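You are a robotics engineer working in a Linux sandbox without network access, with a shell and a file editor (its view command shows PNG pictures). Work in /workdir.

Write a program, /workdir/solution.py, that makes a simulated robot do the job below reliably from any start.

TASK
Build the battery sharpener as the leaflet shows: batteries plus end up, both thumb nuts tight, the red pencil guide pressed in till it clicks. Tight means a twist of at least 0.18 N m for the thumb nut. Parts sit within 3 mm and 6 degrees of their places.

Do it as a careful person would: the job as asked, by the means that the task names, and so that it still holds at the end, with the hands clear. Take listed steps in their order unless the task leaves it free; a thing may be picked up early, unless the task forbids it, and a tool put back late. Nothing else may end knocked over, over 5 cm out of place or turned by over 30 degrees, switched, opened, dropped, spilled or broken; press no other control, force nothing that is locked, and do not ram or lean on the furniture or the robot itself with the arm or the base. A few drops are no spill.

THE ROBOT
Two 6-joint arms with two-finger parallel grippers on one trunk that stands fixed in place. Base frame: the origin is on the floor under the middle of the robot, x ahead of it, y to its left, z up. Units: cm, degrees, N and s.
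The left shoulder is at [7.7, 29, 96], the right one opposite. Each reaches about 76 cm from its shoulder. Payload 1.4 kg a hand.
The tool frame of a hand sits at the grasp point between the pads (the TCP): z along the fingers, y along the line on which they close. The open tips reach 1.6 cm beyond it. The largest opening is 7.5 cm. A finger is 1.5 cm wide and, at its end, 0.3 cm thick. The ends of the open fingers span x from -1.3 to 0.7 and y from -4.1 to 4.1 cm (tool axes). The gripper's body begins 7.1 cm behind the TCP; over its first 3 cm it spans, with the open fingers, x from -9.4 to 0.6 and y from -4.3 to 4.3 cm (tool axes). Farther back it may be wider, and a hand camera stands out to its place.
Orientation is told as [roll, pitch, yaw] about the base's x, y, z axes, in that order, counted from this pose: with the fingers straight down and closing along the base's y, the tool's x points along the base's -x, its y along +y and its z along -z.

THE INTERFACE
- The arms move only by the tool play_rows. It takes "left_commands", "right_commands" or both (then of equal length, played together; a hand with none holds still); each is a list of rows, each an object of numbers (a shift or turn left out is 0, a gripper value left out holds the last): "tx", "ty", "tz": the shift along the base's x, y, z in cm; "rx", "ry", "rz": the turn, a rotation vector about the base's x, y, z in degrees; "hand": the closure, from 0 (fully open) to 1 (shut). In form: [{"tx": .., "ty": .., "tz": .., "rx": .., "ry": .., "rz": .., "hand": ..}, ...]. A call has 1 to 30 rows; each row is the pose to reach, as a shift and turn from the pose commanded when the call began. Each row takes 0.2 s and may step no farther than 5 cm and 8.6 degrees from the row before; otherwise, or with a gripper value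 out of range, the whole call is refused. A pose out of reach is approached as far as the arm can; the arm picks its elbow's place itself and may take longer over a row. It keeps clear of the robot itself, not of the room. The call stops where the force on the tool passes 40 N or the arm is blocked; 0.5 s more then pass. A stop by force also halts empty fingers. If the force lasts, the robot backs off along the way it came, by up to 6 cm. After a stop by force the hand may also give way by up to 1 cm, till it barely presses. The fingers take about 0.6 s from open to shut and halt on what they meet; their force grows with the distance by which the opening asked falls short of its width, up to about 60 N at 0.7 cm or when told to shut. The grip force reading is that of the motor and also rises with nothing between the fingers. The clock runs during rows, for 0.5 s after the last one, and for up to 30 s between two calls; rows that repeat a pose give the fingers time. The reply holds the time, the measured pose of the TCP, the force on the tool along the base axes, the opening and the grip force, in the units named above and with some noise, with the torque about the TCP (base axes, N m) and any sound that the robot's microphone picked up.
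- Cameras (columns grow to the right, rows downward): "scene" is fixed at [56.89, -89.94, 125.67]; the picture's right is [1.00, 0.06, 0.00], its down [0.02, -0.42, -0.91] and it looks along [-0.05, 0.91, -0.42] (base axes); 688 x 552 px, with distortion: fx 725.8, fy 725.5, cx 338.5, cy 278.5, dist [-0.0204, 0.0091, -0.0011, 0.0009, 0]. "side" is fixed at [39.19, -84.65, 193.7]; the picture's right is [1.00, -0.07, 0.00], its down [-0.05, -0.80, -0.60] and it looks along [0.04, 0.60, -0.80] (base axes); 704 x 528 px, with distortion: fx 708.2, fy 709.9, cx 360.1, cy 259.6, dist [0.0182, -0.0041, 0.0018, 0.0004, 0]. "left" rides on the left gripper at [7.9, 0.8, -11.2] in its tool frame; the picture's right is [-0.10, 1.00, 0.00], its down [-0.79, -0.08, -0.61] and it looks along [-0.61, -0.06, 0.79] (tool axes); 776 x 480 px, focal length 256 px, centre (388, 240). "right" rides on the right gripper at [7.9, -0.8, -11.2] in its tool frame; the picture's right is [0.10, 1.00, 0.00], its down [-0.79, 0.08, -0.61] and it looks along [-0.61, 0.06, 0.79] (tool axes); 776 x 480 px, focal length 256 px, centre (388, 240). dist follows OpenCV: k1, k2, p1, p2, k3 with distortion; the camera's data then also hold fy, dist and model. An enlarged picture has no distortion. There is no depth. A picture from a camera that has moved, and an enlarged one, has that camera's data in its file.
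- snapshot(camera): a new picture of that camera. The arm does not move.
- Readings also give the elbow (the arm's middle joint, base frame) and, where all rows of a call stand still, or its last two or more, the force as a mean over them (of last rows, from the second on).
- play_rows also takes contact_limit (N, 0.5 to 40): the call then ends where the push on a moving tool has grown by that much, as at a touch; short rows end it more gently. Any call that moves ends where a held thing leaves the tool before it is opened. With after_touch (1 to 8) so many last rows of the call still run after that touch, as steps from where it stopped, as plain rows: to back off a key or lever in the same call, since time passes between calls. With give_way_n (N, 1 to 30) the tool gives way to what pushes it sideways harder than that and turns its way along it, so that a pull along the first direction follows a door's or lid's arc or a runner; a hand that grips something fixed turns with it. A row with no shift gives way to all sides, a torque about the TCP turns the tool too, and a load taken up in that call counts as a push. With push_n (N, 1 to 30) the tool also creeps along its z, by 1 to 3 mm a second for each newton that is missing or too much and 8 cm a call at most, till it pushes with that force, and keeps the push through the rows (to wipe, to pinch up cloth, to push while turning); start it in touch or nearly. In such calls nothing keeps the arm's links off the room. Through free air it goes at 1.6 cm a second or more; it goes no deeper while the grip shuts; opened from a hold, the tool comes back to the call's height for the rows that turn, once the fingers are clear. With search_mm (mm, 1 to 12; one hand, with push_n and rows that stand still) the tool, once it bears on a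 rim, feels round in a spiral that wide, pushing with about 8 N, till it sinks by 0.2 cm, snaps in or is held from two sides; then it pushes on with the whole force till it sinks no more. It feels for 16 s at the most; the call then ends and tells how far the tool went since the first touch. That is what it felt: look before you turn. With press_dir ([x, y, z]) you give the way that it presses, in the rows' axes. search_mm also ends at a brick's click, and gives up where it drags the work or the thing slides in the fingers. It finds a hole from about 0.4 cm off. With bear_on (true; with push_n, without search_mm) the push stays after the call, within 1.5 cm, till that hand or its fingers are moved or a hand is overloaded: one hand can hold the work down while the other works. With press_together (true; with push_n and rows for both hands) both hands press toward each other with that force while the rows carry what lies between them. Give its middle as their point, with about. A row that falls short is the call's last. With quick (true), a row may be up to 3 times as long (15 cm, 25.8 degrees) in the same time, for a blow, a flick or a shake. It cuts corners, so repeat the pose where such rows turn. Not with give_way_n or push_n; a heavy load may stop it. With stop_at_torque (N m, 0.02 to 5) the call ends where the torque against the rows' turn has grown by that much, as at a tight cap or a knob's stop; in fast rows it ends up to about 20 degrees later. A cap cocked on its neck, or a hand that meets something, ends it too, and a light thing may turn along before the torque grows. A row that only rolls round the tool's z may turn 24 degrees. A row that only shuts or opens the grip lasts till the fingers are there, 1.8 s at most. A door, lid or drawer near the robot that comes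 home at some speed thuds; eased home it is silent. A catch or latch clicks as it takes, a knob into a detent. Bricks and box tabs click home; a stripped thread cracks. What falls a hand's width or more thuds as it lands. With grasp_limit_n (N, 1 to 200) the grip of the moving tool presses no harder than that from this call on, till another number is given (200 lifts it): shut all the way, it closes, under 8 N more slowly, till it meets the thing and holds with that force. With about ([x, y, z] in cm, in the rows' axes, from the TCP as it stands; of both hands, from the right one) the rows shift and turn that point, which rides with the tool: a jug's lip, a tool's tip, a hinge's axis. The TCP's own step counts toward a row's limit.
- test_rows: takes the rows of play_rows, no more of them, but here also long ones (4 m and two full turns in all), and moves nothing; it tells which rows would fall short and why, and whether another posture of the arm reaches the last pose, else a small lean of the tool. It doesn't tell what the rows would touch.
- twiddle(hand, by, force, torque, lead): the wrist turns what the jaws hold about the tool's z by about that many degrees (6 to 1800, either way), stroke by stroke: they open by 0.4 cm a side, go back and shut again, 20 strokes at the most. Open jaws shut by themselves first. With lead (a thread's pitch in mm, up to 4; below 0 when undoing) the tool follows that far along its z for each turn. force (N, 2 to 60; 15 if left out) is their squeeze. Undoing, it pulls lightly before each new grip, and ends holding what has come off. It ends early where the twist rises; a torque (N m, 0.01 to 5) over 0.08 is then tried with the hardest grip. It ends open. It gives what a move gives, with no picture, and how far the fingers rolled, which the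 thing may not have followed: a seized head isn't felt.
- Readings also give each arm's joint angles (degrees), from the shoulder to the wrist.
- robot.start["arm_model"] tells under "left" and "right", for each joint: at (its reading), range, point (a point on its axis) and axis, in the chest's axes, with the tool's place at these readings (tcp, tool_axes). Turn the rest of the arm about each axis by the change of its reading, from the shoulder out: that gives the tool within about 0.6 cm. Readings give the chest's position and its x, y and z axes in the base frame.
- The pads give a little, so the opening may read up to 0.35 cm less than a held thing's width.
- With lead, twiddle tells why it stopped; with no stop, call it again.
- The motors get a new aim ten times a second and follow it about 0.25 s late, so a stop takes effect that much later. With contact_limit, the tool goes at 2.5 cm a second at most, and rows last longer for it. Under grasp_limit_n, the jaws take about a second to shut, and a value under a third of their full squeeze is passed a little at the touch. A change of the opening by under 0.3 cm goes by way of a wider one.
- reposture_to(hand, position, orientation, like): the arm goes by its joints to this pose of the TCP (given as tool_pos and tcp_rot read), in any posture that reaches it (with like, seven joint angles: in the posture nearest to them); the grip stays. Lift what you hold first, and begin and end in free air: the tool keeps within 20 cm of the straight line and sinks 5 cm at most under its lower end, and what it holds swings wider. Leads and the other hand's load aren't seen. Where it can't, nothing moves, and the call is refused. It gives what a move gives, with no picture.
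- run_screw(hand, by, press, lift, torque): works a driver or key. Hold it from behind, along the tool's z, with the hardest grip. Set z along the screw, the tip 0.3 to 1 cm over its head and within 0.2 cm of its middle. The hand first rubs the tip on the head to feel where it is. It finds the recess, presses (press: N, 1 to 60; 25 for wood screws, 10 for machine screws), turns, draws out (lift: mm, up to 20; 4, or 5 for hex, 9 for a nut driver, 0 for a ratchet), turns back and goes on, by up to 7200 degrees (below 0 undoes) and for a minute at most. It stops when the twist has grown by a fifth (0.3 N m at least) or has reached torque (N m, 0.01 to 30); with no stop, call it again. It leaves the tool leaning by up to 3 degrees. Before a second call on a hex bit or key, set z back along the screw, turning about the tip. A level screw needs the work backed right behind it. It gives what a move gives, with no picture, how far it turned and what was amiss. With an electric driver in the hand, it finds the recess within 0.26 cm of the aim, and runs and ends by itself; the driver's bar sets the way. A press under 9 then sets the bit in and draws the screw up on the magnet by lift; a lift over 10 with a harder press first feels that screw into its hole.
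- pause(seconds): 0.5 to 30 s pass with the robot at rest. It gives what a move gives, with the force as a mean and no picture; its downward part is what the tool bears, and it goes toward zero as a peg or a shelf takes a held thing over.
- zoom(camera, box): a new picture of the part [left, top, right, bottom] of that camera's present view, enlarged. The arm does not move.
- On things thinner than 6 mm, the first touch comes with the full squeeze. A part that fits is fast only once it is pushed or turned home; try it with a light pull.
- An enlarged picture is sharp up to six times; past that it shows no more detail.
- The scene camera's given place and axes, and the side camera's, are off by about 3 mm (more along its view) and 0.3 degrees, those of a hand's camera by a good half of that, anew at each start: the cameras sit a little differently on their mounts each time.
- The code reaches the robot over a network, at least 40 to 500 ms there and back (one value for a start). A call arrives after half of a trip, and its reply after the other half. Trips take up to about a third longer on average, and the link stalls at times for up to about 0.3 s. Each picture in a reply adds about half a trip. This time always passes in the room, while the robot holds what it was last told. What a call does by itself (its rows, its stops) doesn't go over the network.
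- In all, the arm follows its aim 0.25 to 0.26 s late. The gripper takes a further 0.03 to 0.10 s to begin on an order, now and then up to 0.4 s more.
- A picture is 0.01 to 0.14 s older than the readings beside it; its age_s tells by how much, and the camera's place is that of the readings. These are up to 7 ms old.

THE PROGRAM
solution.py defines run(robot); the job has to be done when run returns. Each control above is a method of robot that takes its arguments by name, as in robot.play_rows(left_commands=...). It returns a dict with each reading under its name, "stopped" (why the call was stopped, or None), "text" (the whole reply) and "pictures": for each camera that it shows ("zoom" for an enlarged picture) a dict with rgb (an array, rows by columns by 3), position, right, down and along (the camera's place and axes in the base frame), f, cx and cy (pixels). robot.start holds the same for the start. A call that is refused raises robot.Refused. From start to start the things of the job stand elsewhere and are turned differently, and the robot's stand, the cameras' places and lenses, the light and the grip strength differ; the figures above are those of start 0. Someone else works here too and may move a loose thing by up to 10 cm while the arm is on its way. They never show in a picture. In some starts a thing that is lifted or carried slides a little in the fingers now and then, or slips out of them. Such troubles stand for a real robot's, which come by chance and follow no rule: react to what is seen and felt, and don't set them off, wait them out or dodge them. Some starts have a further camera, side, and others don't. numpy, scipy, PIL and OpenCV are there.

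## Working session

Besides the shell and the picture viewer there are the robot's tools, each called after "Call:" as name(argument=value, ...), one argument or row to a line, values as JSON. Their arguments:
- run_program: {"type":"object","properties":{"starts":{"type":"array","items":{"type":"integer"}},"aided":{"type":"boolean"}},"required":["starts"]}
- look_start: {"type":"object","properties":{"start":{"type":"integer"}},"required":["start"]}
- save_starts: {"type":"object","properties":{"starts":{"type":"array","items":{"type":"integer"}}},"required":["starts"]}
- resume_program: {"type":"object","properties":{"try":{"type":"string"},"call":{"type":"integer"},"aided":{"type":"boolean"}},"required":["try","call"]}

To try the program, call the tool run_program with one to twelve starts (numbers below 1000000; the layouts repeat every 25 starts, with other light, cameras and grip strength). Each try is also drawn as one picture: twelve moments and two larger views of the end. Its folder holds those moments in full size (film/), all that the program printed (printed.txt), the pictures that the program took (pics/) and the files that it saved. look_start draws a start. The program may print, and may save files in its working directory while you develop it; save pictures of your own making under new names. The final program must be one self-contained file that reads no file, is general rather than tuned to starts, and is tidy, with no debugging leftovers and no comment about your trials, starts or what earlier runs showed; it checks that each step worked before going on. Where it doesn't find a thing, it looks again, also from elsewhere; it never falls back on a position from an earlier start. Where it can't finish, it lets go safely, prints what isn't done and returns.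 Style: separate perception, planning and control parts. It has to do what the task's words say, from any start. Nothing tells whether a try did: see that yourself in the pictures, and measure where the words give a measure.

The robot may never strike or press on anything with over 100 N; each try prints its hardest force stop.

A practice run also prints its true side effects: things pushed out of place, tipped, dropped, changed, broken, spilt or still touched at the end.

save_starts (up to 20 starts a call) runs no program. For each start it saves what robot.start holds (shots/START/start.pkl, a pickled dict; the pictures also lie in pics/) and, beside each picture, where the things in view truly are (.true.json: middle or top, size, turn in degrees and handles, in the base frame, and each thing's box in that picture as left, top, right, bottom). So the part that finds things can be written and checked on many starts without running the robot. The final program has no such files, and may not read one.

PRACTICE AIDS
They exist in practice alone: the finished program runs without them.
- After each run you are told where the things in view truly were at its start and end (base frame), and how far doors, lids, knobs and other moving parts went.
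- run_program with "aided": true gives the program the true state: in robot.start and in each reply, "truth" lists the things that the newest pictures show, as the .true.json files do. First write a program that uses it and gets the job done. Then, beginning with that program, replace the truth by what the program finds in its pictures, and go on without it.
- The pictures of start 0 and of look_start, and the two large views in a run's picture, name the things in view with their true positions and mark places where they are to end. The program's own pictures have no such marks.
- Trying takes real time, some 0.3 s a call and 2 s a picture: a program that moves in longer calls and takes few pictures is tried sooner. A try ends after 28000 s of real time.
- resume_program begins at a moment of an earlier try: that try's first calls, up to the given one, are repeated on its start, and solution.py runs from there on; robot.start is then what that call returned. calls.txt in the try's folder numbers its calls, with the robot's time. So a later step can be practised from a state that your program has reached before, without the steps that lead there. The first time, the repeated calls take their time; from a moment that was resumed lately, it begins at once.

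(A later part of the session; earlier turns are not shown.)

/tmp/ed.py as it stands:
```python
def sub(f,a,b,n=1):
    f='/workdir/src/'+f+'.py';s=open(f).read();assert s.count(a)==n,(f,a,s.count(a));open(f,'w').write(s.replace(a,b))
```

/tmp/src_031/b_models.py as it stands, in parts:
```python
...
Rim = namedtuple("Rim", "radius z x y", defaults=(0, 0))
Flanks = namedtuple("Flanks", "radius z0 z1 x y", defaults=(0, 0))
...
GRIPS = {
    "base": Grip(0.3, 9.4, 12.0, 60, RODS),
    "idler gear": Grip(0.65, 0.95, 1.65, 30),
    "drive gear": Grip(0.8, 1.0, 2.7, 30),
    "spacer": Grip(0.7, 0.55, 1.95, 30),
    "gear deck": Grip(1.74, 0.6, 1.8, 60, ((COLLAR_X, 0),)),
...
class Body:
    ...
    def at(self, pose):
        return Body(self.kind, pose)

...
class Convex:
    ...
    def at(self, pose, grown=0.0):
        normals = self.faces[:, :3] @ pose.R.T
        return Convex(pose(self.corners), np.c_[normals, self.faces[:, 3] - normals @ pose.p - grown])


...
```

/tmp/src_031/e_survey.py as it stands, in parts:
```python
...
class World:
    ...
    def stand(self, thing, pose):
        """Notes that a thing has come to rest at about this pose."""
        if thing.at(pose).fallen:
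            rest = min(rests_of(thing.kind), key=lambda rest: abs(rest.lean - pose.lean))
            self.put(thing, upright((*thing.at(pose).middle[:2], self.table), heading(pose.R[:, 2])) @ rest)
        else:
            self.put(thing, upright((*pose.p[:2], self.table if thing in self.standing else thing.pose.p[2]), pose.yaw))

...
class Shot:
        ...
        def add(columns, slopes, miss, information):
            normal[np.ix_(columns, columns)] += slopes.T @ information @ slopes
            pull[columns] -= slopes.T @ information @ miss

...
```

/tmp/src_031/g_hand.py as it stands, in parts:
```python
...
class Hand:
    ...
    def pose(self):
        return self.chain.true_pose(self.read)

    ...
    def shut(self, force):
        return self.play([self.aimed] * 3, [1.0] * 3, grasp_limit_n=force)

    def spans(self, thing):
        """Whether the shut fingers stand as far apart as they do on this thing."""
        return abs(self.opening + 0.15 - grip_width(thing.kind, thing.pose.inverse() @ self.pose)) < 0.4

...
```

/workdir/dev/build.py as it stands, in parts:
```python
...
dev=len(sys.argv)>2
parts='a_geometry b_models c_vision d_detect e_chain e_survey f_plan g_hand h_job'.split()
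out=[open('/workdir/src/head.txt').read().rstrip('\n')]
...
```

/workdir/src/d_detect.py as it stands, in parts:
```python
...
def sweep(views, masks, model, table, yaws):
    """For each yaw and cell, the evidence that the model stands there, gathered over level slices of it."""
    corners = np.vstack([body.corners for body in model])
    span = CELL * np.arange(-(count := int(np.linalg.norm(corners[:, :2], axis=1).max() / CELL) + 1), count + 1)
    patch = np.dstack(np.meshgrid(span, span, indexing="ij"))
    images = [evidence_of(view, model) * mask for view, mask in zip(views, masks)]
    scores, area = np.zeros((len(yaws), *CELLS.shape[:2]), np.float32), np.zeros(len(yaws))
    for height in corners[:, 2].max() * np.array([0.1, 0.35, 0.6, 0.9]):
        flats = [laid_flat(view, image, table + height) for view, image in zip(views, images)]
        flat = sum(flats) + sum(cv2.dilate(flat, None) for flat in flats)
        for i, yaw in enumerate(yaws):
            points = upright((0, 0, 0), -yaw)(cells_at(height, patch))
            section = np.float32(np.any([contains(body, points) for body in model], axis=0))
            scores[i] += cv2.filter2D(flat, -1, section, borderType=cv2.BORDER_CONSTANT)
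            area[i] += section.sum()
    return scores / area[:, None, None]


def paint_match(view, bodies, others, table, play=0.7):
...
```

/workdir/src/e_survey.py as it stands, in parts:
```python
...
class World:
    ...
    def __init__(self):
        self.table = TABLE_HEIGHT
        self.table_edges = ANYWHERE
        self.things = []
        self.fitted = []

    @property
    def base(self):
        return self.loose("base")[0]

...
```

```bash
cd /workdir; cat src/h_job.py
```

```text
from g_hand import *
# ======================================================================================
# Control: taking parts up and fitting them
# ======================================================================================

STANDING = (1.0, 1.0, 0.4, 0.008, 0.008, 0.1)  # how far a thing on the table may seem off its known pose
GRIPPED = (0.25, 0.12, 0.25, 0.012, 0.06, 0.02)  # and a held one, in the tool's axes
SEATED = (0.06, 0.06, 0.15, 0.012, 0.012, 0.01)  # and a fitted one, on the base
FITTED = (0.1, 0.1, 0.3, 0.03, 0.03, 0.03)  # and one that has just been let go there
FIRST_SEEN = (0.5, 0.5, 0.4, 0.02, 0.02, 0.03)  # and the base, to a hand that has just come
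ANCHORED = (0.3, 0.3, 0.3, 0.004, 0.004, 0.02)  # and to one that has seen it from there before
IN_HOLE = (0.08, 0.08, 0.3, 0.003, 0.003, 0.003)  # and a rod, in its hole in the hood
GOOD_SIGHT, FAINT_SIGHT = 0.42, 0.28  # shares of a model's edges that a picture shows
SEATED_WITHIN = 0.45
# Twists on a nut (N m); those that are read include about 0.05 of joint friction.
SNUG, TIGHT_READ, TIGHT_STOP = 0.13, 0.28, 0.26
THREAD_DEGREES = 3600
TRIES = 5


def alignment(part, target, turned):
    """The move that brings a part onto the target; a round part keeps its own turn."""
    if turned:
        return target @ part.inverse()
    return Pose().moved(np.r_[target.p - part.p, np.cross(part.R[:, 2], target.R[:, 2])], part.p)


class Builder:
    def __init__(self, robot):
        self.robot, self.world = robot, World()
        self.hands = [Hand(robot, side, self.world) for side in ("left", "right")]
        self.scout = Scout(robot, self.world, self.hands)
        self.anchor = None

    def make_way_for(self, hand):
        for other in self.hands:
            if other is not hand:
                other.park()

    # ---- looking closely

    def check_standing(self, hand, thing, radius):
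        """The pose in which the hand's camera sees a thing that stands on the table."""
        view = hand.look(np.vstack([thing.corners + shift for shift in radius * np.r_[np.eye(3)[:2], -np.eye(3)[:2]]]))
        seen = sight([view], [thing], self.world.bodies([thing]), STANDING, radius)
        log("standing", thing.kind, "q", seen.quality, seen.count, "shift", seen.pose.p - thing.pose.p, "lean", seen.pose.lean, show("stand " + thing.kind, view, [thing.at(seen.pose)], self.world.bodies([thing])))  # dev
        if seen.quality < GOOD_SIGHT:
            raise Setback(f"the {thing.kind} isn't where it was", thing)
        self.world.stand(thing, seen.pose)
        return seen.pose

    def check_held(self, hand, thing, view, radius=0.0):
        """Measures how the thing lies in the hand."""
        body = hand.held.at(hand.pose @ hand.held.pose)
        others = self.world.bodies(self.world.group(thing))
        spread = information_of(GRIPPED, hand.pose.R)
        seen = sight([view], [body], others, spread, radius)
        for slide in (0.5, 1.0, 1.5) if seen.quality < 0.6 else ():
            slid = sight([view], [body.at(body.pose.lifted(-slide))], others, spread, radius)
            seen = slid if slid.quality > seen.quality + 0.1 else seen
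        held = hand.pose.inverse() @ seen.pose
        log("held", thing.kind, "q", seen.quality, seen.count, "change", hand.held.pose.twist_to(held) * [1, 1, 1, 57, 57, 57], "pinch", held((*GRIPS[thing.kind].axes[0], 1.5)), show("held " + thing.kind, view, [body.at(seen.pose)], others))  # dev
        if seen.quality < FAINT_SIGHT:
            raise Setback(f"the {thing.kind} isn't in the hand")
        hand.held = body.at(held)
        return seen.pose

    def held_corners(self, hand):
        return hand.pose(hand.held.corners)

    # ---- taking up and setting down

    def pick(self, plan, thing):
        hand, kind = plan.hand, thing.kind
        grasp = thing.pose @ plan.grasp
        self.make_way_for(hand)
        hand.open(plan_opening(self.world, thing, plan.grasp))
        over = grasp.lifted(approach_height(kind))
        hand.travel(plan_vantage(self.world, hand, thing, over))
        was, pose = thing.pose, self.check_standing(hand, thing, 1.2)
        grasp = alignment(was, pose, kind in TURNED_PARTS) @ grasp
        hand.travel(grasp.lifted(approach_height(kind)))
        hand.reach(grasp, contact_limit=GENTLE)
        if unseen_share(self.world, hand, grasp, thing) < 0.4:
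            was, pose = pose, self.check_standing(hand, thing, 0.3)
            grasp = alignment(was, pose, kind in TURNED_PARTS) @ grasp
            hand.move(hand.aimed.shifted(grasp.p - hand.pose.p), rest=1, contact_limit=GENTLE)
        self.close_on(hand, thing, pose)
        hand.move(grasp.lifted(lift_height(kind)), step=0.5, rest=1)
        if unseen_share(self.world, hand, grasp, thing) < 0.4:
            self.check_held(hand, thing, hand.look(self.held_corners(hand)), 0.5)

    def close_on(self, hand, thing, pose):
        """Grips a thing that is at this pose between the fingers."""
        hand.shut(GRIPS[thing.kind].force)
        if not hand.spans(thing.at(pose)):
            hand.let_go(approach_height(thing.kind))
            raise Setback(f"the grip on the {thing.kind} missed", thing)
        hand.held = Body(thing.kind, hand.pose.inverse() @ pose)

    def carried_to(self, hand, plan, height):
        """The tool's pose with the held thing upright, this high over the plan's goal."""
        tool = (plan.goal @ plan.grasp).lifted(height)
        return alignment(tool @ hand.held.pose, plan.goal.lifted(height), hand.held.kind in TURNED_PARTS) @ tool

    def lower_and_let_go(self, hand, thing, depth):
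        hand.move(hand.aimed.lifted(-depth - max(0, hand.aimed.p[2] - hand.pose.p[2])), step=0.25, rest=1, contact_limit=GENTLE)
        self.world.stand(thing, hand.pose @ hand.held.pose)
        hand.let_go(approach_height(thing.kind))

    def set_down(self, plan, thing):
        hand, height = plan.hand, lift_height(thing.kind)
        hand.travel(self.carried_to(hand, plan, height), thing)
        part = self.check_held(hand, thing, hand.look(self.held_corners(hand)), 0.5)
        hand.move(alignment(part, plan.goal.lifted(height - 0.8), thing.kind in TURNED_PARTS) @ hand.aimed)
        self.lower_and_let_go(hand, thing, height - 0.6)
        self.check_standing(hand, thing, 0.8)

    def put_back(self, plan, thing):
        """Empties the hand after a setback: the thing goes back to where it stood, else to a free spot."""
        world, hand = self.world, plan.hand
        spots = free_spots(world, thing, [thing.pose.yaw], lambda spot: np.linalg.norm(spot.p - thing.pose.p))
        for spot in itertools.chain([thing.pose], itertools.islice(spots, 3)):
            if hand.held is None:
                return
            part = hand.pose @ hand.held.pose
            if hand.slipped:
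                if np.linalg.norm((part.p - thing.pose.p)[:2]) > 1:
                    world.lose(thing, part)
                return hand.let_go(2)
            with contextlib.suppress(Setback):
                if thing.kind in STEP_OF and np.abs(world.base.pose.inverse()(part.p)[:2] / (10, 5)).max() < 1:
                    rise = world.table + max(s.seat[2] + s.gates[0] for s in STEPS if s.kind == thing.kind) + 1 - part.p[2]
                    hand.sink(hand.aimed, -max(rise, 0), 24, contact_limit=GENTLE)
                self.set_down(plan._replace(goal=spot), thing)
        if hand.held:
            self.lower_and_let_go(hand, thing, self.held_corners(hand)[:, 2].min() - world.table)

    def carry(self, plan, thing, deliver):
        """Takes a thing up and has it delivered; the hand is empty afterwards, whatever happens."""
        try:
            self.pick(plan, thing)
            deliver(plan, thing)
        except Setback as setback:
            log("SETBACK", setback)  # dev
            plan.hand.bad_poses.append(plan.hand.pose)
            setback.suspect = setback.suspect or thing
            self.put_back(plan, thing)
            raise

    # ---- fitting

    def check_seat(self, hand, thing, step):
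        """Where the held thing and its seat are, as one picture of each shows them."""
        world = self.world
        base, held = world.base, hand.held.at(hand.pose @ hand.held.pose)
        world.put(base, self.anchor or base.pose)
        frame = world.frame
        wide = hand.look(np.vstack([frame[0].corners, held.corners]))
        close = hand.look(np.vstack([held.corners, base.pose(np.add(step.seat, UP * (step.gates[0] - 1.5)))]))
        part = self.check_held(hand, thing, close, 0.5)
        others = [*world.bodies([*frame, thing]), held.at(part)]
        afar = self.scout.views_from_afar(held.at(part), base.corners) if thing.kind == "hood" else []  # it hides the base
        covered = thing.kind == "hood" and part.p[2] < world.table + 7  # only the base's rounded rim shows
        seen = sight([wide, close, *afar], frame, others, ANCHORED if self.anchor else FIRST_SEEN, 0.8,
                     ROUNDED if covered else SHARP)
        log("frame q", seen.quality, seen.count, "shift", frame[0].pose.twist_to(seen.pose) * [1, 1, 1, 57, 57, 57], show("seat", wide, [b.at(seen.pose @ frame[0].pose.inverse() @ b.pose) for b in frame], others))  # dev
        if seen.quality < FAINT_SIGHT + 0.04:
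            raise Setback("the base isn't where it was", base)
        world.put(base, seen.pose @ frame[0].pose.inverse() @ base.pose)
        seat = base.pose @ Pose(step.seat)
        for mate in world.fitted_as(step.mate):
            rest = [*world.bodies([mate, thing]), held.at(part)]
            guide = sight([close, wide], [mate], rest, SEATED) if mate not in frame[:1] else seen
            if guide.quality > GOOD_SIGHT:
                entry = seat(UP * step.gates[0])
                shift = (guide.pose @ (base.pose @ Pose(STEP_OF[mate.kind].seat, base.pose.R.T @ mate.pose.R)).inverse())(entry) - entry
                seat = seat.shifted(shift * (1, 1, 0))
                log("mate q", guide.quality, guide.count, "shift", shift, show("mate", close, [mate.at(guide.pose)], rest))  # dev
        off = seat.inverse() @ part  # dev
        log("OFF", off.p, "lean", off.lean, "yaw", off.yaw)  # dev
        return part, seat

    def line_up(self, hand, thing, step, height):
        """Brings the held thing over its seat; tells how high over it the thing then is."""
        turned = thing.kind in TURNED_PARTS
        probes = np.array([(x - step.seat[0], y, thing.height - 1.6) for x, y in RODS] if turned else [(0, 0, 0)])
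        for gain in (1.0, 0.7, 0.5, 0.5, 0.0):
            part, seat = self.check_seat(hand, thing, step)
            off = seat.inverse() @ part
            miss = np.linalg.norm((off(probes) - probes)[:, :2], axis=1).max()
            if not gain or (miss < 0.1 and abs(off.p[2] - height) < 0.25 and off.lean < 1.0):
                return off.p[2]
            better = alignment(part, seat @ Pose(UP * height), turned) @ hand.aimed
            hand.settle(hand.aimed.moved(hand.aimed.twist_to(better) * (gain if miss < 0.3 else 1.0)))

    def feel_round(self, hand, thing):
        """Dabs the held thing down at spots and turns round the present one; tells whether it sank in."""
        pivot, level = (hand.pose @ hand.held.pose)((*GRIPS[thing.kind].axes[0], 0)), hand.pose.p[2]
        start = hand.aimed.lifted(hand.pressing)
        turning = 0.5 if thing.kind in TURNED_PARTS else plan_rocking(self.world, hand, thing, pivot, 15)
        for dab in range(1, 13):
            twist = np.r_[0.08 * np.sqrt(dab - 1) * direction(137.5 * dab) - 0.3 * UP, UP * np.radians(turning) * np.sin(dab)]
            spot, free = start.moved(twist, pivot), hand.aimed.lifted(start.p[2] + 0.35 - hand.aimed.p[2])
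            hand.sink(spot, 0.3, 16, (0.17, 0.45)[dab % 2], 2.0, pivot, [free, *hand.line(free, spot.lifted(0.6), 1.0), spot.lifted(0.3)],
                      contact_limit=GENTLE)
            if hand.pose.p[2] < level - 0.25:
                log("DAB", dab)  # dev
                return True
        return False

    def height_over_seat(self, hand, thing, step):
        part, seat = self.check_seat(hand, thing, step)
        return (seat.inverse() @ part).p[2]

    def work_down(self, hand, thing, step, height, target, pace):
        """Lowers the held thing from this height over its seat to the target, feeling round where it bears on something.

        Tells how high the thing then is.
        """
        for _ in range(4):
            if height < target + 0.3:
                break
            depth = height - target + 0.1 - hand.pressing
            hand.sink(hand.aimed, depth, int(np.clip(6 + depth / pace, 10, 30)), contact_limit=GENTLE)
            height = self.height_over_seat(hand, thing, step)
            if height > target + 0.3 and (hand.stopped or hand.pressing > 0.15):
                log("STUCK", 1, height)  # dev
                sank = self.feel_round(hand, thing)
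                height = self.height_over_seat(hand, thing, step)
                if not sank:
                    break
        return height

    def pass_gates(self, plan, thing, step):
        """Lines the held thing up and takes it down to where it is let go; tells how far short of that it stays."""
        hand = plan.hand
        self.anchor = None
        height = self.line_up(hand, thing, step, step.gates[0] + 0.4)
        self.anchor = self.world.base.pose
        for gate in step.gates:
            if height > gate + 1.2:
                height = self.work_down(hand, thing, step, height, gate + 0.5, 0.3)
            if thing.kind == "hood" and gate < step.gates[0] and height < gate + 1.2 and hand.pressing < 0.35:
                height = self.line_up(hand, thing, step, gate + 0.4)
            target = max(gate - 0.7, plan.drop)
            height = self.work_down(hand, thing, step, height, target, 0.08)
            if height > target + 0.3:
                return height - plan.drop
        return self.work_down(hand, thing, step, height, plan.drop, 0.25) - plan.drop

    def lead_in(self, plan, thing, step):
        hand = plan.hand
        for _ in range(3):
            short = self.pass_gates(plan, thing, step)
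            if short < (0.6 if thing.kind == "hood" else 0.3):
                return
            log("STUCK", 9, short)  # dev
            self.draw_up(hand, step.gates[0] + 0.7 - plan.drop - short + hand.pressing)
        raise Setback(f"the {thing.kind} doesn't go in")

    def draw_up(self, hand, rise):
        hand.sink(hand.aimed, -rise, int(np.clip(4 * rise, 8, 30)), contact_limit=GENTLE)
        hand.settle(hand.aimed)

    def release(self, plan, thing, step):
        """Lets go of a thing on its seat."""
        hand, world = plan.hand, self.world
        part, seat = hand.pose @ hand.held.pose, world.base.pose @ Pose(step.seat)
        thing.pose = seat if thing.kind in TURNED_PARTS else alignment(part, seat, False) @ part
        world.fitted.append(thing)
        if thing.kind in ("thumb nut", "pencil guide"):
< truncated lines 273-275 >
...trokes(world, hand, thing)[2]), 0, 60))
        hand.let_go(max(approach_height(thing.kind), step.gates[0] + 1 - plan.drop - GRIPS[thing.kind].floor))

    def check_fitted(self, hand, thing):
        """How far over its place on the base a thing is seen, once it has been let go."""
        world = self.world
        frame = [body for body in world.frame if body is not thing] or [world.base]
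        for attempt in range(2):
            wide, close = hand.look(np.vstack([frame[0].corners, thing.corners])), hand.look(thing.corners)
            under = sight([wide], frame, world.bodies(frame), FIRST_SEEN, 0.8)
            if under.quality > GOOD_SIGHT:
                world.put(world.base, under.pose @ frame[0].pose.inverse() @ world.base.pose)
            seen = max((sight([close], [thing.at(thing.pose.lifted(rise))], world.bodies([thing]), FITTED, 0.3)
                        for rise in (0, 0.7, 1.5)), key=lambda one: one.quality)
            log("AFTER", thing.kind, under.quality, seen.quality, seen.count, seen.pose.p - thing.pose.p, show("after", close, [thing.at(seen.pose)], world.bodies([thing])))  # dev
            rise = seen.pose.p[2] - thing.pose.p[2]
            if seen.quality > GOOD_SIGHT and (rise < SEATED_WITHIN or attempt):
                return rise
            if not attempt:
                hand.travel(plan_vantage(world, hand, thing, hand.aimed.lifted(2)))
        raise Setback(f"the {thing.kind} isn't seen in its place", thing)

    def insert(self, plan, thing):
        hand, world = plan.hand, self.world
        step, origin = STEPS[len(world.fitted)], thing.pose
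        hand.travel(self.carried_to(hand, plan, step.gates[0] + 1.5), thing)
        hand.settle((self.carried_to(hand, plan, step.gates[0] + 0.9) @ hand.pose.inverse()) @ hand.aimed)
        for tries_left in (2, 1, 0):
            try:
                self.lead_in(plan, thing, step)
            except Setback:  # what slips out of the hand here may well have dropped onto its seat
                if not hand.slipped:
                    raise
            held, grip = hand.held, hand.pose
            self.release(plan, thing, step)
            rise = self.check_fitted(hand, thing)
            if rise < SEATED_WITHIN or thing.kind in ("hood", "thumb nut", "pencil guide"):
                return world.stand(world.base, world.base.pose)
            if tries_left:
                part = thing.pose.lifted(rise)
                grasp = alignment(grip @ held.pose, part, thing.kind in TURNED_PARTS) @ grip
                hand.open(open_width(thing.kind, 0.5))
                hand.travel(grasp.lifted(approach_height(thing.kind)))
                hand.reach(grasp, contact_limit=GENTLE)
                self.close_on(hand, thing, part)
                world.fitted.pop().pose = origin
                self.draw_up(hand, step.gates[0] + 0.7 - rise)
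        raise Setback(f"the {thing.kind} doesn't stay on its seat", thing)

    def rod_shortfall(self, hand, hood):
        """By how much, at worst, the rods stand less far out of the hood than they do when it lies flush."""
        world, view = self.world, hand.look(hood.corners)
        seen = sight([view], [hood], world.bodies([hood, world.base]), FIRST_SEEN, 1.0)
        if seen.quality < GOOD_SIGHT:
            raise Setback("the hood isn't where it was", world.base)
        world.stand(world.base, seen.pose @ hood.pose.inverse() @ world.base.pose)
        shortfalls = []
        for rod in RODS:
            flush = seen.pose @ Pose((*rod, hood.shape.solids[1].z1))
            tip = max((sight([view], [Body("rod's tip", flush.lifted(-short))], [hood.at(seen.pose)], IN_HOLE)
                       for short in (0, 0.3)), key=lambda one: one.quality)
            plain = tip.quality > GOOD_SIGHT and tip.count > 20
            shortfalls.append(flush.p[2] - tip.pose.p[2] if plain else 0.2 * seen.pose.lean)
            log("BED", plain, tip.quality, tip.count, shortfalls[-1], "lean", seen.pose.lean, show("bed", view, [hood.at(seen.pose), Body("rod's tip", tip.pose)]))  # dev
        return max(shortfalls), seen.pose

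    def bed_down(self):
        """Works the hood past the shoulders of the rods, if it has come to rest on them."""
        hood = self.world.fitted[-1]
        plan = plan_regrasp(self.world, self.hands, hood)
        if plan.grasp is None:
            raise Setback("no hand can reach the hood", self.world.base)
        hand = plan.hand
        self.make_way_for(hand)
        hand.open(open_width(hood.kind))
        for sway in (0.3, 0.45, 0.25, 0.5, 0.35):
            hand.travel((hood.pose @ plan.grasp).lifted(5.5))
            shortfall, pose = self.rod_shortfall(hand, hood)
            if shortfall < 0.19:
                return
            hand.reach(upright(pose.p, pose.yaw) @ plan.grasp, contact_limit=GENTLE)
            hand.shut(GRIPS[hood.kind].force)
            raised = hand.aimed.lifted(0.6)
            hand.sink(raised, 1.1, 30, sway, 1.0, pose((*GRIPS[hood.kind].axes[0], 0)), [raised] * 2)
            hand.move(hand.pose)
            hand.let_go(approach_height(hood.kind))
        raise Setback("the hood doesn't lie flush")

    def centre_on(self, hand, thing, grasp):
        """Looks at a fitted round thing, and brings the tool to this pose relative to it."""
        view = hand.look(thing.corners)
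        seen = sight([view], [thing], self.world.bodies([thing]), (0.3, 0.3, 0.3, 0.01, 0.01, 0.1), 0.6)
        log("centre", seen.quality, seen.pose.p - thing.pose.p, show("centre", view, [thing.at(seen.pose)]))  # dev
        if seen.quality < GOOD_SIGHT:
            raise Setback(f"the {thing.kind} isn't where it was", thing)
        thing.pose = upright(seen.pose.p, seen.pose.yaw)
        hand.move((upright(seen.pose.p) @ grasp @ hand.pose.inverse()) @ hand.aimed, step=0.4, rest=1, contact_limit=GENTLE)

    def take_nut(self, hand, nut):
        """Brings the open hand over a nut on its rod; tells the grasp at which a stroke begins and the stroke's degrees."""
        tilt, first, last = plan_strokes(self.world, hand, nut)
        log("strokes", tilt, first, last)  # dev
        if first - last < 30:
            raise Setback("no room to turn the nut")
        grasp = grasp_on(nut.kind, (0, 0), first, tilt)
        hand.open(open_width(nut.kind))
        hand.travel((upright(nut.pose.p) @ grasp).lifted(2.5))
        self.centre_on(hand, nut, grasp.lifted(1.0))
        return grasp, first - last

    def twist_nut(self, hand, nut, degrees):
        """Turns the gripped nut slowly while bearing down, so that the base stays; tells whether it took the full twist."""
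        hand.move(hand.aimed.lifted(-1.2), step=0.3, rest=1)
        angles = np.cumsum([0.7] * 8 + [2.5] * 22)
        arc = [hand.aimed.moved(np.radians([0, 0, 0, 0, 0, -angle]), nut.pose.p) for angle in angles[angles < degrees]]
        hand.play(arc, stop_at_torque=TIGHT_STOP)
        tight, twist = "torque" in (hand.stopped or "") or hand.torque[2] > TIGHT_READ, hand.torque[2]
        log("TWIST", tight, twist, hand.stopped)  # dev
        hand.move(hand.pose)
        return tight, twist

    def screw_down(self, hand, nut, snug=False):
        """Runs a nut down its thread stroke by stroke, and tightens it; tells how many strokes that took."""
        grasp, stroke = self.take_nut(hand, nut)
        tries = 6
        for count in range(1, int(THREAD_DEGREES / stroke) + tries):
            self.centre_on(hand, nut, grasp)
            if np.linalg.norm((hand.aimed.p - hand.pose.p)[:2]) > 0.7:
                raise Setback("the hand doesn't get to the nut", nut)
            hand.shut(60 if snug else GRIPS[nut.kind].force)
            if not hand.spans(nut):
                raise Setback("the grip on the nut missed", nut)
            if snug:
                tight, twist = self.twist_nut(hand, nut, stroke)
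                if tight:
                    hand.let_go(3)
                    return count
                snug, tries = twist > SNUG, tries - 1
            else:
                snug = not hand.swing(nut.pose.p, -stroke, sink=0.04, stop_at_torque=0.15) or hand.torque[2] > SNUG
            hand.open(open_width(nut.kind))
            hand.swing(nut.pose.p, wrap(yaw_and_tilt(grasp)[0] - yaw_and_tilt(hand.aimed)[0]))
            if tries <= 0 and snug:
                break
        raise Setback("the nut doesn't get tight")

    def tighten(self, nut, snug=False):
        hand = nut_hand(self.world, self.hands, nut)
        self.make_way_for(hand)
        return self.screw_down(hand, nut, snug)

    def go_over_nuts(self):
        """Tries the nuts in turn till both are tight at once: either may have drawn the hood down from under the other."""
        strokes = []
        for nut in 3 * self.world.fitted_as("thumb nut"):
            strokes.append(self.tighten(nut, snug=True))
            if strokes[-2:] == [1, 1]:
                return
        raise Setback("the nuts don't stay tight")

    def press_home(self):
        """Presses on the pencil guide with the shut fingertips till it clicks, and then firmly."""
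        world, guide = self.world, self.world.fitted[-1]
        hand, tips = plan_press(world, self.hands, guide)
        self.make_way_for(hand)
        hand.open(0.0)
        hand.travel((upright(guide.pose.p) @ tips).lifted(2.5))
        for most in (3.0, 3.6):
            self.centre_on(hand, guide, tips.lifted(1.0))
            self.centre_on(hand, guide, tips.lifted(0.3))
            hand.hang, clicks = hand.pose.p[2] - hand.aimed.p[2], hand.clicks
            while hand.move(hand.aimed.lifted(-0.5), step=0.2, rest=2) and hand.pressing < (1.4 if hand.clicks > clicks else most):
                if hand.pose.p[2] < guide.pose.p[2]:
                    break
            hand.move(hand.pose.lifted(2.5))
            guide.pose = world.base.pose @ Pose(STEPS[-1].seat)
            log("CLICK", hand.clicks - clicks)  # dev
            if self.check_fitted(hand, guide) < (SEATED_WITHIN if hand.clicks > clicks else 0.12):
                return
        raise Setback("the pencil guide doesn't click in", guide)

    # ---- the whole job

    def make_room_for(self, thing):
        """Moves a part that keeps the hands from a thing; tells whether there was one that could be moved."""
        neighbour, move = plan_clearing(self.world, self.hands, thing)
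        if move:
            log("== clear", neighbour.kind, move.goal.p, move.hand.side, move.cost)  # dev
            self.carry(move, neighbour, self.set_down)
        return move is not None

    def stand_up(self, thing):
        for _ in range(6):
            if not thing.fallen:
                return
            plan = plan_righting(self.world, self.hands, thing)
            if plan:
                log("== right", thing.kind, plan.goal.p, plan.goal.lean, plan.hand.side, plan.cost, np.round(yaw_and_tilt(thing.pose @ plan.grasp)), np.round(yaw_and_tilt(plan.goal @ plan.grasp)))  # dev
                self.carry(plan, thing, self.set_down)
            elif not self.make_room_for(thing):
                break
        raise Setback(f"the {thing.kind} doesn't get upright", thing)

    def fit_next(self):
        world = self.world
        step = STEPS[len(world.fitted)]
        if not world.loose(step.kind):
            raise Setback(f"the {step.kind} can't be found")
        for thing in world.standing:
            self.stand_up(thing)
        move = None if world.fitted_as("motor") else plan_base_move(world, self.hands, 25 if world.fitted_as("cutter head") else 3)
        if move:
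            log("== base to", move.goal.p, move.goal.yaw, move.hand.side, move.cost, yaw_and_tilt(world.base.pose @ move.grasp))  # dev
            self.carry(move, world.base, self.set_down)
        thing = world.loose(step.kind)[0]
        gaps = [SPARE, 0.2, -0.1]
        for _ in range(8):
            plan, direct = plan_fitting(world, self.hands, thing, step, gaps[0])
            if plan.grasp is None:
                if gaps[0] == SPARE or not self.make_room_for(thing):
                    gaps.pop(0)
                if not gaps:
                    break
                continue
            log("==", step.kind, "direct" if direct else plan.goal.p, plan.hand.side, plan.cost, np.round(yaw_and_tilt(thing.pose @ plan.grasp)), np.round(yaw_and_tilt(plan.goal @ plan.grasp)), plan.drop)  # dev
            self.carry(plan, thing, self.insert if direct else self.set_down)
            if direct:
                return
        raise Setback(f"no hand can bring the {step.kind} to its place", thing)

    def tasks(self):
        """The job's tasks in their order: what each is, its action, and how many parts are to be on the base before it."""
        yield "find the parts", self.scout.survey, 0
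        for count, step in enumerate(STEPS):
            yield f"fit the {step.kind}", self.fit_next, count
            if step.kind == "hood":
                yield "bed the hood down", self.bed_down, count + 1
            if step.kind == "thumb nut":
                yield "tighten that thumb nut", lambda: self.tighten(self.world.fitted[-1]), count + 1
            if step is STEP_OF["thumb nut"]:
                yield "try both thumb nuts", self.go_over_nuts, count + 1
        yield "press the pencil guide in", self.press_home, len(STEPS)

    def withdraw(self):
        """Takes both hands away from the work."""
        for hand in sorted(self.hands, key=lambda hand: hand.pose.p[2]):
            with contextlib.suppress(Setback):
                if hand.closure == 1:
                    hand.open(hand.opening + 1)
                if hand.pose.p[2] < self.world.table + 20:
                    hand.move(hand.pose.lifted(2.5), contact_limit=GENTLE)
                hand.park()
                hand.open(MOST_OPEN)

    def build(self):
        """Works through the tasks, looking round anew after each setback; tells what is left undone, and why."""
        tasks, at, setbacks = list(self.tasks()), 0, Counter()
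        while at < len(tasks):
            try:
                log("########", tasks[at][0])  # dev
                tasks[at][1]()
                at += 1
            except Setback as setback:
                log("SETBACK!", setback)  # dev
                setbacks[at] += 1
                self.withdraw()
                if setbacks[at] >= TRIES:
                    return [name for name, _, _ in tasks[at:]], setback
                if at:
                    with contextlib.suppress(Setback):
                        self.scout.look_again(setback.suspect)
                    while tasks[at][2] > len(self.world.fitted):
                        at -= 1
                    at += tasks[at][1] == self.fit_next and tasks[at][2] < len(self.world.fitted)
        self.withdraw()
        return [], None


def run(robot):
    undone, reason = Builder(robot).build()
    print(f"Stopped, as {reason}. Not done: {'; '.join(undone)}." if undone else "The sharpener is built.")
```

```bash
cd /workdir; sed -n 235,347p src/g_hand.py; grep -n "rest \|seek \|doubt\|SETBACK" runs/031_start107/log.txt | head -60
```

```text
        view.screens += self.bulk(hand)
        return Shot(view, hand)

    def tour(self, shots, hand, marks, count, heights):
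        """Yields shots of the marks from new places, and parks the hand."""
        taken = [hand.chain.true_pose(shot.read) for shot in shots if shot.hand is hand]
        for tool in plan_views(self.world, hand, marks, count, heights, taken):
            try:
                hand.travel(tool)
            except Setback:
                continue
            hand.settle(tool)
            if hand.mount is hand.told_mount:
                hand.find_mount()
            yield self.hand_shot(hand)
        hand.park()

    def table_marks(self, middle, radius):
        points = cells_at(self.world.table + 1)[::8, ::8].reshape(-1, 3)
        near = points[np.linalg.norm((points - middle)[:, :2], axis=1) < radius]
        on_top = beyond(self.world.table_edges, near) < 2
        return near[on_top] if on_top.any() else near

    def take_in(self, shots, shot):
        shots.append(shot)
        shot.find_bearings(self.world)
        adjust(self.world, shots, [hand.chain for hand in self.hands])
        shot.measure(self.world, 0.5)
        adjust(self.world, shots, [hand.chain for hand in self.hands])
        log("shot", shot.hand.side, len(shot.sightings), shot.told.twist_to(shot.view.pose) * [1, 1, 1, 57, 57, 57], show("shot", shot.view, [b for b in self.world.things if b.shape.edges]))  # dev

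    def take_stock(self, shots):
        """Finds the table and all things on it anew."""
        world, views = self.world, [shot.view for shot in shots]
        world.table_edges, world.things = find_table(views, world.table), []
        world.find_missing(views)
        for radius in (1.5, 0.6):
            for shot in shots:
                shot.measure(world, radius)
            adjust(world, shots, [hand.chain for hand in self.hands])
        log("stock", world.missing, SCORES[-18:], show("stock", shots[0].view, [b for b in self.world.things if b.shape.edges]))  # dev

    def survey(self):
        """Finds the things, and measures on them how the hands differ from their readings."""
        world = self.world
        for hand in self.hands:
            hand.park()
            hand.find_mount()
        shots = self.fixed_shots()
        self.take_stock(shots)
        for hand in self.hands:
            self.take_in(shots, self.hand_shot(hand))
        for _ in range(3):
            middle = np.median([thing.pose.p for thing in world.things] or [(50, 0, 0)], axis=0)
            for hand in self.hands:
                for shot in self.tour(shots, hand, self.table_marks(middle, 42), 2, self.HIGH):
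                    self.take_in(shots, shot)
            self.take_stock(shots)
            if not world.missing:
                break
        if {"base", "hood", "leaflet"} & set(world.missing):
            raise Setback(f"can't find the {', '.join(world.missing)}")
        for hand in self.hands:
            marks = np.array([thing.pose(UP * (thing.height + 0.1)) for thing in world.things if thing.kind in GRIPS])
            for shot in self.tour(shots, hand, marks, 5, self.LOW):
                self.take_in(shots, shot)
        world.find_missing([shot.view for shot in shots])
        self.cameras = {name: shot.view for name, shot in zip(self.cameras, shots)}
        log("WORLD", world.table, [(t.kind, *map(float, t.pose.p[:2].round(1)), round(t.pose.yaw)) for t in world.things])  # dev

    def inspect(self, shots, thing):
        """Looks closely at a thing that may have fallen over; tells whether it is there at all."""
        around = thing.middle + 4.5 * np.r_[np.eye(3), -np.eye(3)]
        hand = min(self.hands, key=lambda hand: np.linalg.norm(hand.chain.foot - thing.middle))
        close = [Shot(view) for view in self.fixed_zooms(around)]
        for _ in self.tour(shots, hand, thing.corners[thing.corners[:, 2] > thing.middle[2]], 3, self.LOW):
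            close.append(Shot(hand.look(around), hand))
        keep("inspect", self.world, [shot.view for shot in shots], [shot.view for shot in close], thing)  # dev
        shots += close
        there = self.world.find_rest([shot.view for shot in close], thing)
        log("inspect", thing.kind, thing.pose.lean, thing.middle, [show("inspect", shot.view, [thing], self.world.things) for shot in close])  # dev
        return there

    def look_again(self, suspect=None):
        """Makes sure of where everything stands, above all the suspect; what isn't found is sought from further places."""
        world = self.world
        for hand in sorted(self.hands, key=lambda hand: hand.pose.p[2]):
            hand.park()
        shots = self.fixed_shots() + [self.hand_shot(hand) for hand in self.hands]
        lost, inspected = [suspect] if suspect else [], []
        for radius in (13, 25, 45):
            middle, radius = (lost[0].pose.p, radius) if lost else (world.base.pose.p, 45)
            hands = sorted(self.hands, key=lambda hand: np.linalg.norm(hand.chain.foot - middle))[:1 if radius < 20 else 2]
            for hand in hands if lost or world.missing else []:
                shots += self.tour(shots, hand, self.table_marks(middle, radius), 2, self.HIGH)
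            world.find_missing([shot.view for shot in shots])
            before = {thing: thing.pose for thing in world.things}
            lost = world.find_moved([shot.view for shot in shots], suspect)
            for thing in world.standing:
                doubtful = thing.fallen or (thing is suspect and thing.kind in FALLEN)
                if doubtful and thing not in lost + inspected:
                    if self.inspect(shots, thing):
                        inspected.append(thing)
                    else:
                        world.stand(thing, before[thing])
                        lost.append(thing)
            if not lost and not world.missing:
                break
        for radius in (1.5, 0.6):
            for shot in shots:
                shot.measure(world, radius)
            adjust(world, shots, [])
        log("AGAIN", [t.kind for t in lost], world.missing, [show("again", shot.view, [b for b in self.world.things if b.shape.edges]) for shot in shots[:4]])  # dev
480:[1254 c402] SETBACK the shavings cup isn't where it was
481:[1254 c402] SETBACK! the shavings cup isn't where it was
491:[1280 c416] doubt shavings cup 0.21 3.93
492:[1281 c416] seek shavings cup 0.00 -> 0.88 [ 41.32 -22.57  73.9 ] [ 41.5 -15.5  73.9] 0.00
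493:[1286 c416] seek shavings cup 90.00 -> 0.85 [ 41.32 -22.57  73.9 ] [ 41.5 -15.5  73.9] 0.00
494:[1287 c416] seek shavings cup 180.00 -> 0.88 [ 41.32 -22.57  73.9 ] [ 41.5 -15.5  73.9] 0.00
502:[1318 c430] seek shavings cup 0.00 -> 0.88 [ 41.5 -15.5  73.9] [ 41.5 -15.5  73.9] 0.00
503:[1345 c430] seek shavings cup 90.00 -> 0.66 [ 41.5 -15.5  73.9] [ 41.5 -15.5  73.9] 180.00
504:[1347 c430] seek shavings cup 180.00 -> 0.88 [ 41.5 -15.5  73.9] [ 41.5 -15.5  73.9] 0.00
505:[1347 c430] rest shavings cup 0.00 0.00 [ 41.5  -15.5   76.59] 1.61 [0.7  0.67 0.64 0.74]
506:[1348 c430] rest shavings cup 90.00 180.00 [ 41.5 -15.5  76.7] 1.19 [0.5  0.58 0.1  0.19]
507:[1348 c430] rest shavings cup 180.00 0.00 [ 41.5  -15.5   76.59] 1.76 [0.85 0.85 0.84 0.83]
508:[1348 c430] rest shavings cup 90.00 -0.00 [ 41.5 -15.5  76.7] 1.17 [0.49 0.42 0.13 0.27]
793:[2300 c648] SETBACK the ring gear doesn't go in
802:[2319 c656] SETBACK! the ring gear doesn't go in
813:[2343 c671] doubt ring gear 0.85 3.73
814:[2344 c671] seek ring gear 0.00 -> 0.86 [41.81 -5.94 73.9 ] [42.  -6.  73.9] 0.00
974:[3074 c781] SETBACK the ring gear doesn't go in
983:[3090 c789] SETBACK! the ring gear doesn't go in
995:[3116 c805] doubt ring gear 0.86 3.72
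996:[3117 c805] seek ring gear 0.00 -> 0.86 [41.97 -5.98 73.9 ] [42.  -6.  73.9] 0.00
1145:[3742 c909] SETBACK the ring gear doesn't go in
1154:[3757 c917] SETBACK! the ring gear doesn't go in
1165:[3780 c932] doubt ring gear 0.85 3.73
1166:[3781 c932] seek ring gear 0.00 -> 0.85 [41.92 -6.11 73.9 ] [42.  -6.  73.9] 0.00
1305:[4625 c1033] SETBACK the ring gear doesn't go in
1314:[4651 c1041] SETBACK! the ring gear doesn't go in
1327:[4684 c1058] doubt ring gear 0.85 3.72
1328:[4685 c1058] seek ring gear 0.00 -> 0.85 [42.06 -6.   73.9 ] [42.  -6.  73.9] 0.00
1478:[5513 c1162] SETBACK the ring gear doesn't go in
1487:[5538 c1170] SETBACK! the ring gear doesn't go in
```

```bash
cd /workdir/dev; cat ed.py; python3 - <<'E'
from ed import sub
sub('b_models','[Rim(2.8, 0.03), Rim(2.78, 5.36), Rim(2.48, 5.36), Flanks(2.8, 0.05, 5.3)]','[Rim(2.8, 0.03), Rim(1.55, 0), Rim(2.78, 5.36), Rim(2.48, 5.36), Flanks(2.8, 0.05, 5.3)]',1)
E
sed -i "s/^EXTRA=.*/EXTRA={'shavings cup':[],'thumb nut':[Rim(.8,.38),Rim(.4,0)]}/" fliptest.py
(timeout 500 python3 fliptest.py 0 > /tmp/f0.txt 2>&1 &  timeout 500 python3 fliptest.py 1 > /tmp/f1.txt 2>&1; wait); cat /tmp/f0.txt /tmp/f1.txt
```

```text
def sub(f,a,b,n=1):
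    f='/workdir/src/'+f+'.py';s=open(f).read();assert s.count(a)==n,(f,a,s.count(a));open(f,'w').write(s.replace(a,b))
== 031_start107 shavings cup 0
173 scale  48 elev 25 old [0.7  0.62] new [0.7  0.62]
174 scale  52 elev 17 old [0.68 0.65] new [0.68 0.65]
175 scale  55 elev 28 old [0.63 0.6 ] new [0.63 0.6 ]
176 scale  60 elev 45 old [0.73 0.58] new [0.73 0.58]
181 scale  42 elev 27 old [0.71 0.63] new [0.71 0.63]
182 scale  95 elev 14 old [0.59 0.63] new [0.59 0.63]
== 030_start56 thumb nut 180
306 scale  56 elev 25 old [0.52 0.63] new [0.52 0.59]
307 scale  55 elev 26 old [0.54 0.65] new [0.54 0.63]
308 scale  55 elev 42 old [0.66 0.71] new [0.66 0.7 ]
309 scale  46 elev 72 old [0.69 0.73] new [0.67 0.71]
314 scale 109 elev 13 old [0.56 0.69] new [0.56 0.56]
== 031_start118 thumb nut 0
265 scale  46 elev 28 old [0.64 0.6 ] new [0.64 0.48]
266 scale  55 elev 29 old [0.71 0.67] new [0.71 0.51]
267 scale  38 elev 26 old [0.61 0.57] new [0.61 0.48]
268 scale  56 elev 26 old [0.68 0.64] new [0.68 0.49]
== 031_start116 shavings cup 0
136 scale  35 elev 48 old [0.75 0.62] new [0.75 0.62]
137 scale  42 elev 40 old [0.64 0.61] new [0.64 0.61]
== 031_start107 shavings cup 180
190 scale  48 elev 25 old [0.73 0.81] new [0.73 0.81]
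191 scale  36 elev 67 old [0.76 0.78] new [0.76 0.78]
192 scale  40 elev 61 old [0.45 0.5 ] new [0.45 0.5 ]
195 scale  40 elev 65 old [0.78 0.8 ] new [0.78 0.8 ]
196 scale  37 elev 54 old [0.73 0.73] new [0.73 0.73]
197 scale  43 elev 47 old [0.77 0.75] new [0.77 0.75]
== 030_start71 thumb nut 0
263 scale  40 elev 24 old [0.61 0.57] new [0.61 0.47]
264 scale  56 elev 25 old [0.68 0.64] new [0.68 0.51]
265 scale  51 elev 57 old [0.77 0.76] new [0.77 0.66]
266 scale  51 elev 33 old [0.69 0.65] new [0.69 0.51]
== 031_start110 shavings cup 0
150 scale  35 elev 60 old [0.79 0.61] new [0.79 0.61]
151 scale  41 elev 54 old [0.72 0.61] new [0.72 0.61]
== 031_start118 shavings cup 0
153 scale  35 elev 44 old [0.7  0.59] new [0.7  0.59]
154 scale  44 elev 33 old [0.67 0.57] new [0.67 0.57]
== 031_start118 thumb nut 0
263 scale 111 elev 13 old [0.73 0.68] new [0.73 0.44]
264 scale  95 elev  2 old [0.69 0.63] new [0.61 0.6 ]
273 scale 110 elev 13 old [0.74 0.68] new [0.74 0.44]
274 scale  87 elev  2 old [0.66 0.6 ] new [0.57 0.59]
302 scale 109 elev 14 old [0.74 0.69] new [0.74 0.42]
303 scale  74 elev  4 old [0.63 0.53] new [0.49 0.56]
306 scale 112 elev  9 old [0.73 0.69] new [0.73 0.44]
307 scale  90 elev 49 old [0.8  0.78] new [0.8  0.58]
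308 scale 101 elev 43 old [0.82 0.79] new [0.82 0.59]
```

```bash
cd /workdir/dev; python3 - <<'E'
from ed import sub
sub('e_survey','''        self.fitted = []

    @property
    def base''','''        self.fitted = []
        self.handled = set()  # things gripped since they were last seen upright

    @property
    def base''')
sub('e_survey','''            return score

        scores = [likeliness''','''            return score - 0.15 * (pose.lean > 170 and thing not in self.handled)  # a push hardly turns a thing over

        scores = [likeliness''')
sub('h_job','''        self.world.stand(thing, seen.pose)
        return seen.pose
''','''        self.world.stand(thing, seen.pose)
        if not thing.fallen:
            self.world.handled.discard(thing)
        return seen.pose
''')
sub('h_job','''        hand.shut(GRIPS[thing.kind].force)
        if not hand.spans(thing.at(pose)):''','''        hand.shut(GRIPS[thing.kind].force)
        self.world.handled.add(thing)
        if not hand.spans(thing.at(pose)):''')
E
grep -n "stop\|CLICK\|pressing" ../runs/031_start118/log.txt | tail -8; tail -30 ../runs/031_start118/calls.txt | cut -c1-260; cat build.py; cat ../src/head.txt
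```

```text
1008:[2851 c867]    . l 30 to [35.99  9.84 85.95] err [-0.16 -0.31  1.03] 54.2deg F [ 3. -2.  6.] T [-0.06 -0.03  0.  ] w 2.48 {'stop_at_torque': 0.26} stopped in row 10 (left hand): the torque grew by the amount asked; the commanded pose is now the measured one 
1009:[2851 c867] TWIST True 0.00 stopped in row 10 (left hand): the torque grew by the amount asked; the commanded pose is now the measured one
1023:[2878 c879]    . l 30 to [42.97  9.53 86.02] err [ 0.13 -0.12  1.06] 59.6deg F [-0.  0.  3.] T [0.05 0.02 0.02] w 2.45 {'stop_at_torque': 0.26} stopped in row 5 (left hand): the torque grew by the amount asked; the commanded pose is now the measured one 
1024:[2878 c879] TWIST True 0.02 stopped in row 5 (left hand): the torque grew by the amount asked; the commanded pose is now the measured one
1037:[2907 c891]    . l 30 to [35.77  9.68 86.03] err [-0.03 -0.25  0.99] 59.7deg F [-1.  1.  4.] T [-0.14 -0.11  0.01] w 2.51 {'stop_at_torque': 0.26} stopped in row 4 (left hand): the torque grew by the amount asked; the commanded pose is now the measured one 
1038:[2907 c891] TWIST True 0.01 stopped in row 4 (left hand): the torque grew by the amount asked; the commanded pose is now the measured one
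1100:[3048 c946]    . l 5 to [39.58 16.59 86.24] err [ 0.06 -0.02  2.42] 1.6deg F [-3.  1. 15.] T [ 0.11  0.03 -0.01] w 0.00  stopped in row 4 (left hand): the force on the tool passed its limit at 44 N (the readings are from after the stop); the commanded pose is now the measured one 
1102:[3050 c947] CLICK 1
926 2025.1 s zoom
927 2030.4 s play_rows
928 2030.8 s zoom
929 2031.2 s zoom
930 2032.9 s play_rows
931 2034.2 s play_rows
932 2034.5 s zoom
933 2034.9 s zoom
934 2037.7 s play_rows
935 2039.0 s play_rows
936 2039.3 s zoom
937 2041.3 s play_rows
938 2041.6 s zoom
939 2043.3 s play_rows
940 2045.1 s play_rows
941 2046.8 s play_rows
942 2048.6 s play_rows
943 2050.4 s play_rows
944 2052.2 s play_rows
945 2053.9 s play_rows
946 2055.3 s play_rows
947 2056.5 s play_rows
948 2056.7 s zoom
949 2057.1 s zoom
950 2058.9 s play_rows
951 2060.4 s play_rows
952 2064.4 s play_rows
953 2065.4 s play_rows
954 2067.0 s play_rows
955 2068.4 s play_rows
#!/usr/bin/env python3
"""Joins the parts into one program; with a second argument, with the logging left in."""
import re,sys
dev=len(sys.argv)>2
parts='a_geometry b_models c_vision d_detect e_chain e_survey f_plan g_hand h_job'.split()
out=[open('/workdir/src/head.txt').read().rstrip('\n')]
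for i,p in enumerate(parts):
    lines=[l.rstrip('\n') for l in open('/workdir/src/%s.py'%p) if not re.match(r'from [a-h]_\w+ import \*',l) and (dev or not l.rstrip().endswith('# dev'))]
    out.append(('\n\n' if i else '\n')+'\n'.join(lines).strip('\n'))
if dev:
    kit=open('/workdir/dev/kit.py').read()
    out.append('import os,sys,builtins,pickle,time,traceback\nfrom PIL import Image\n'+kit[kit.index('np.set_printoptions'):kit.index('KIND=')].replace('    from c_vision import outline\n',''))
    out.append('''def keep(*a): pass
_run=run
def run(robot):
    LOG[0]=open('log.txt','a')
    try: _run(Counting(robot))
    except Exception: log(traceback.format_exc());print('ERROR',traceback.format_exc()[-300:])
    log('##### end cpu',time.process_time(),'rss',__import__('resource').getrusage(0).ru_maxrss//1000)''')
open(sys.argv[1],'w').write('\n'.join(out)+'\n')
"""Builds the battery sharpener.

The parts are found with all cameras, and the hands' errors are measured on them. Then each part
is taken up, lined up with its seat by the hand's camera, worked down and checked. The thumb nuts
are run down and tightened against a torque stop, and the pencil guide is pressed till it clicks.
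"""
```

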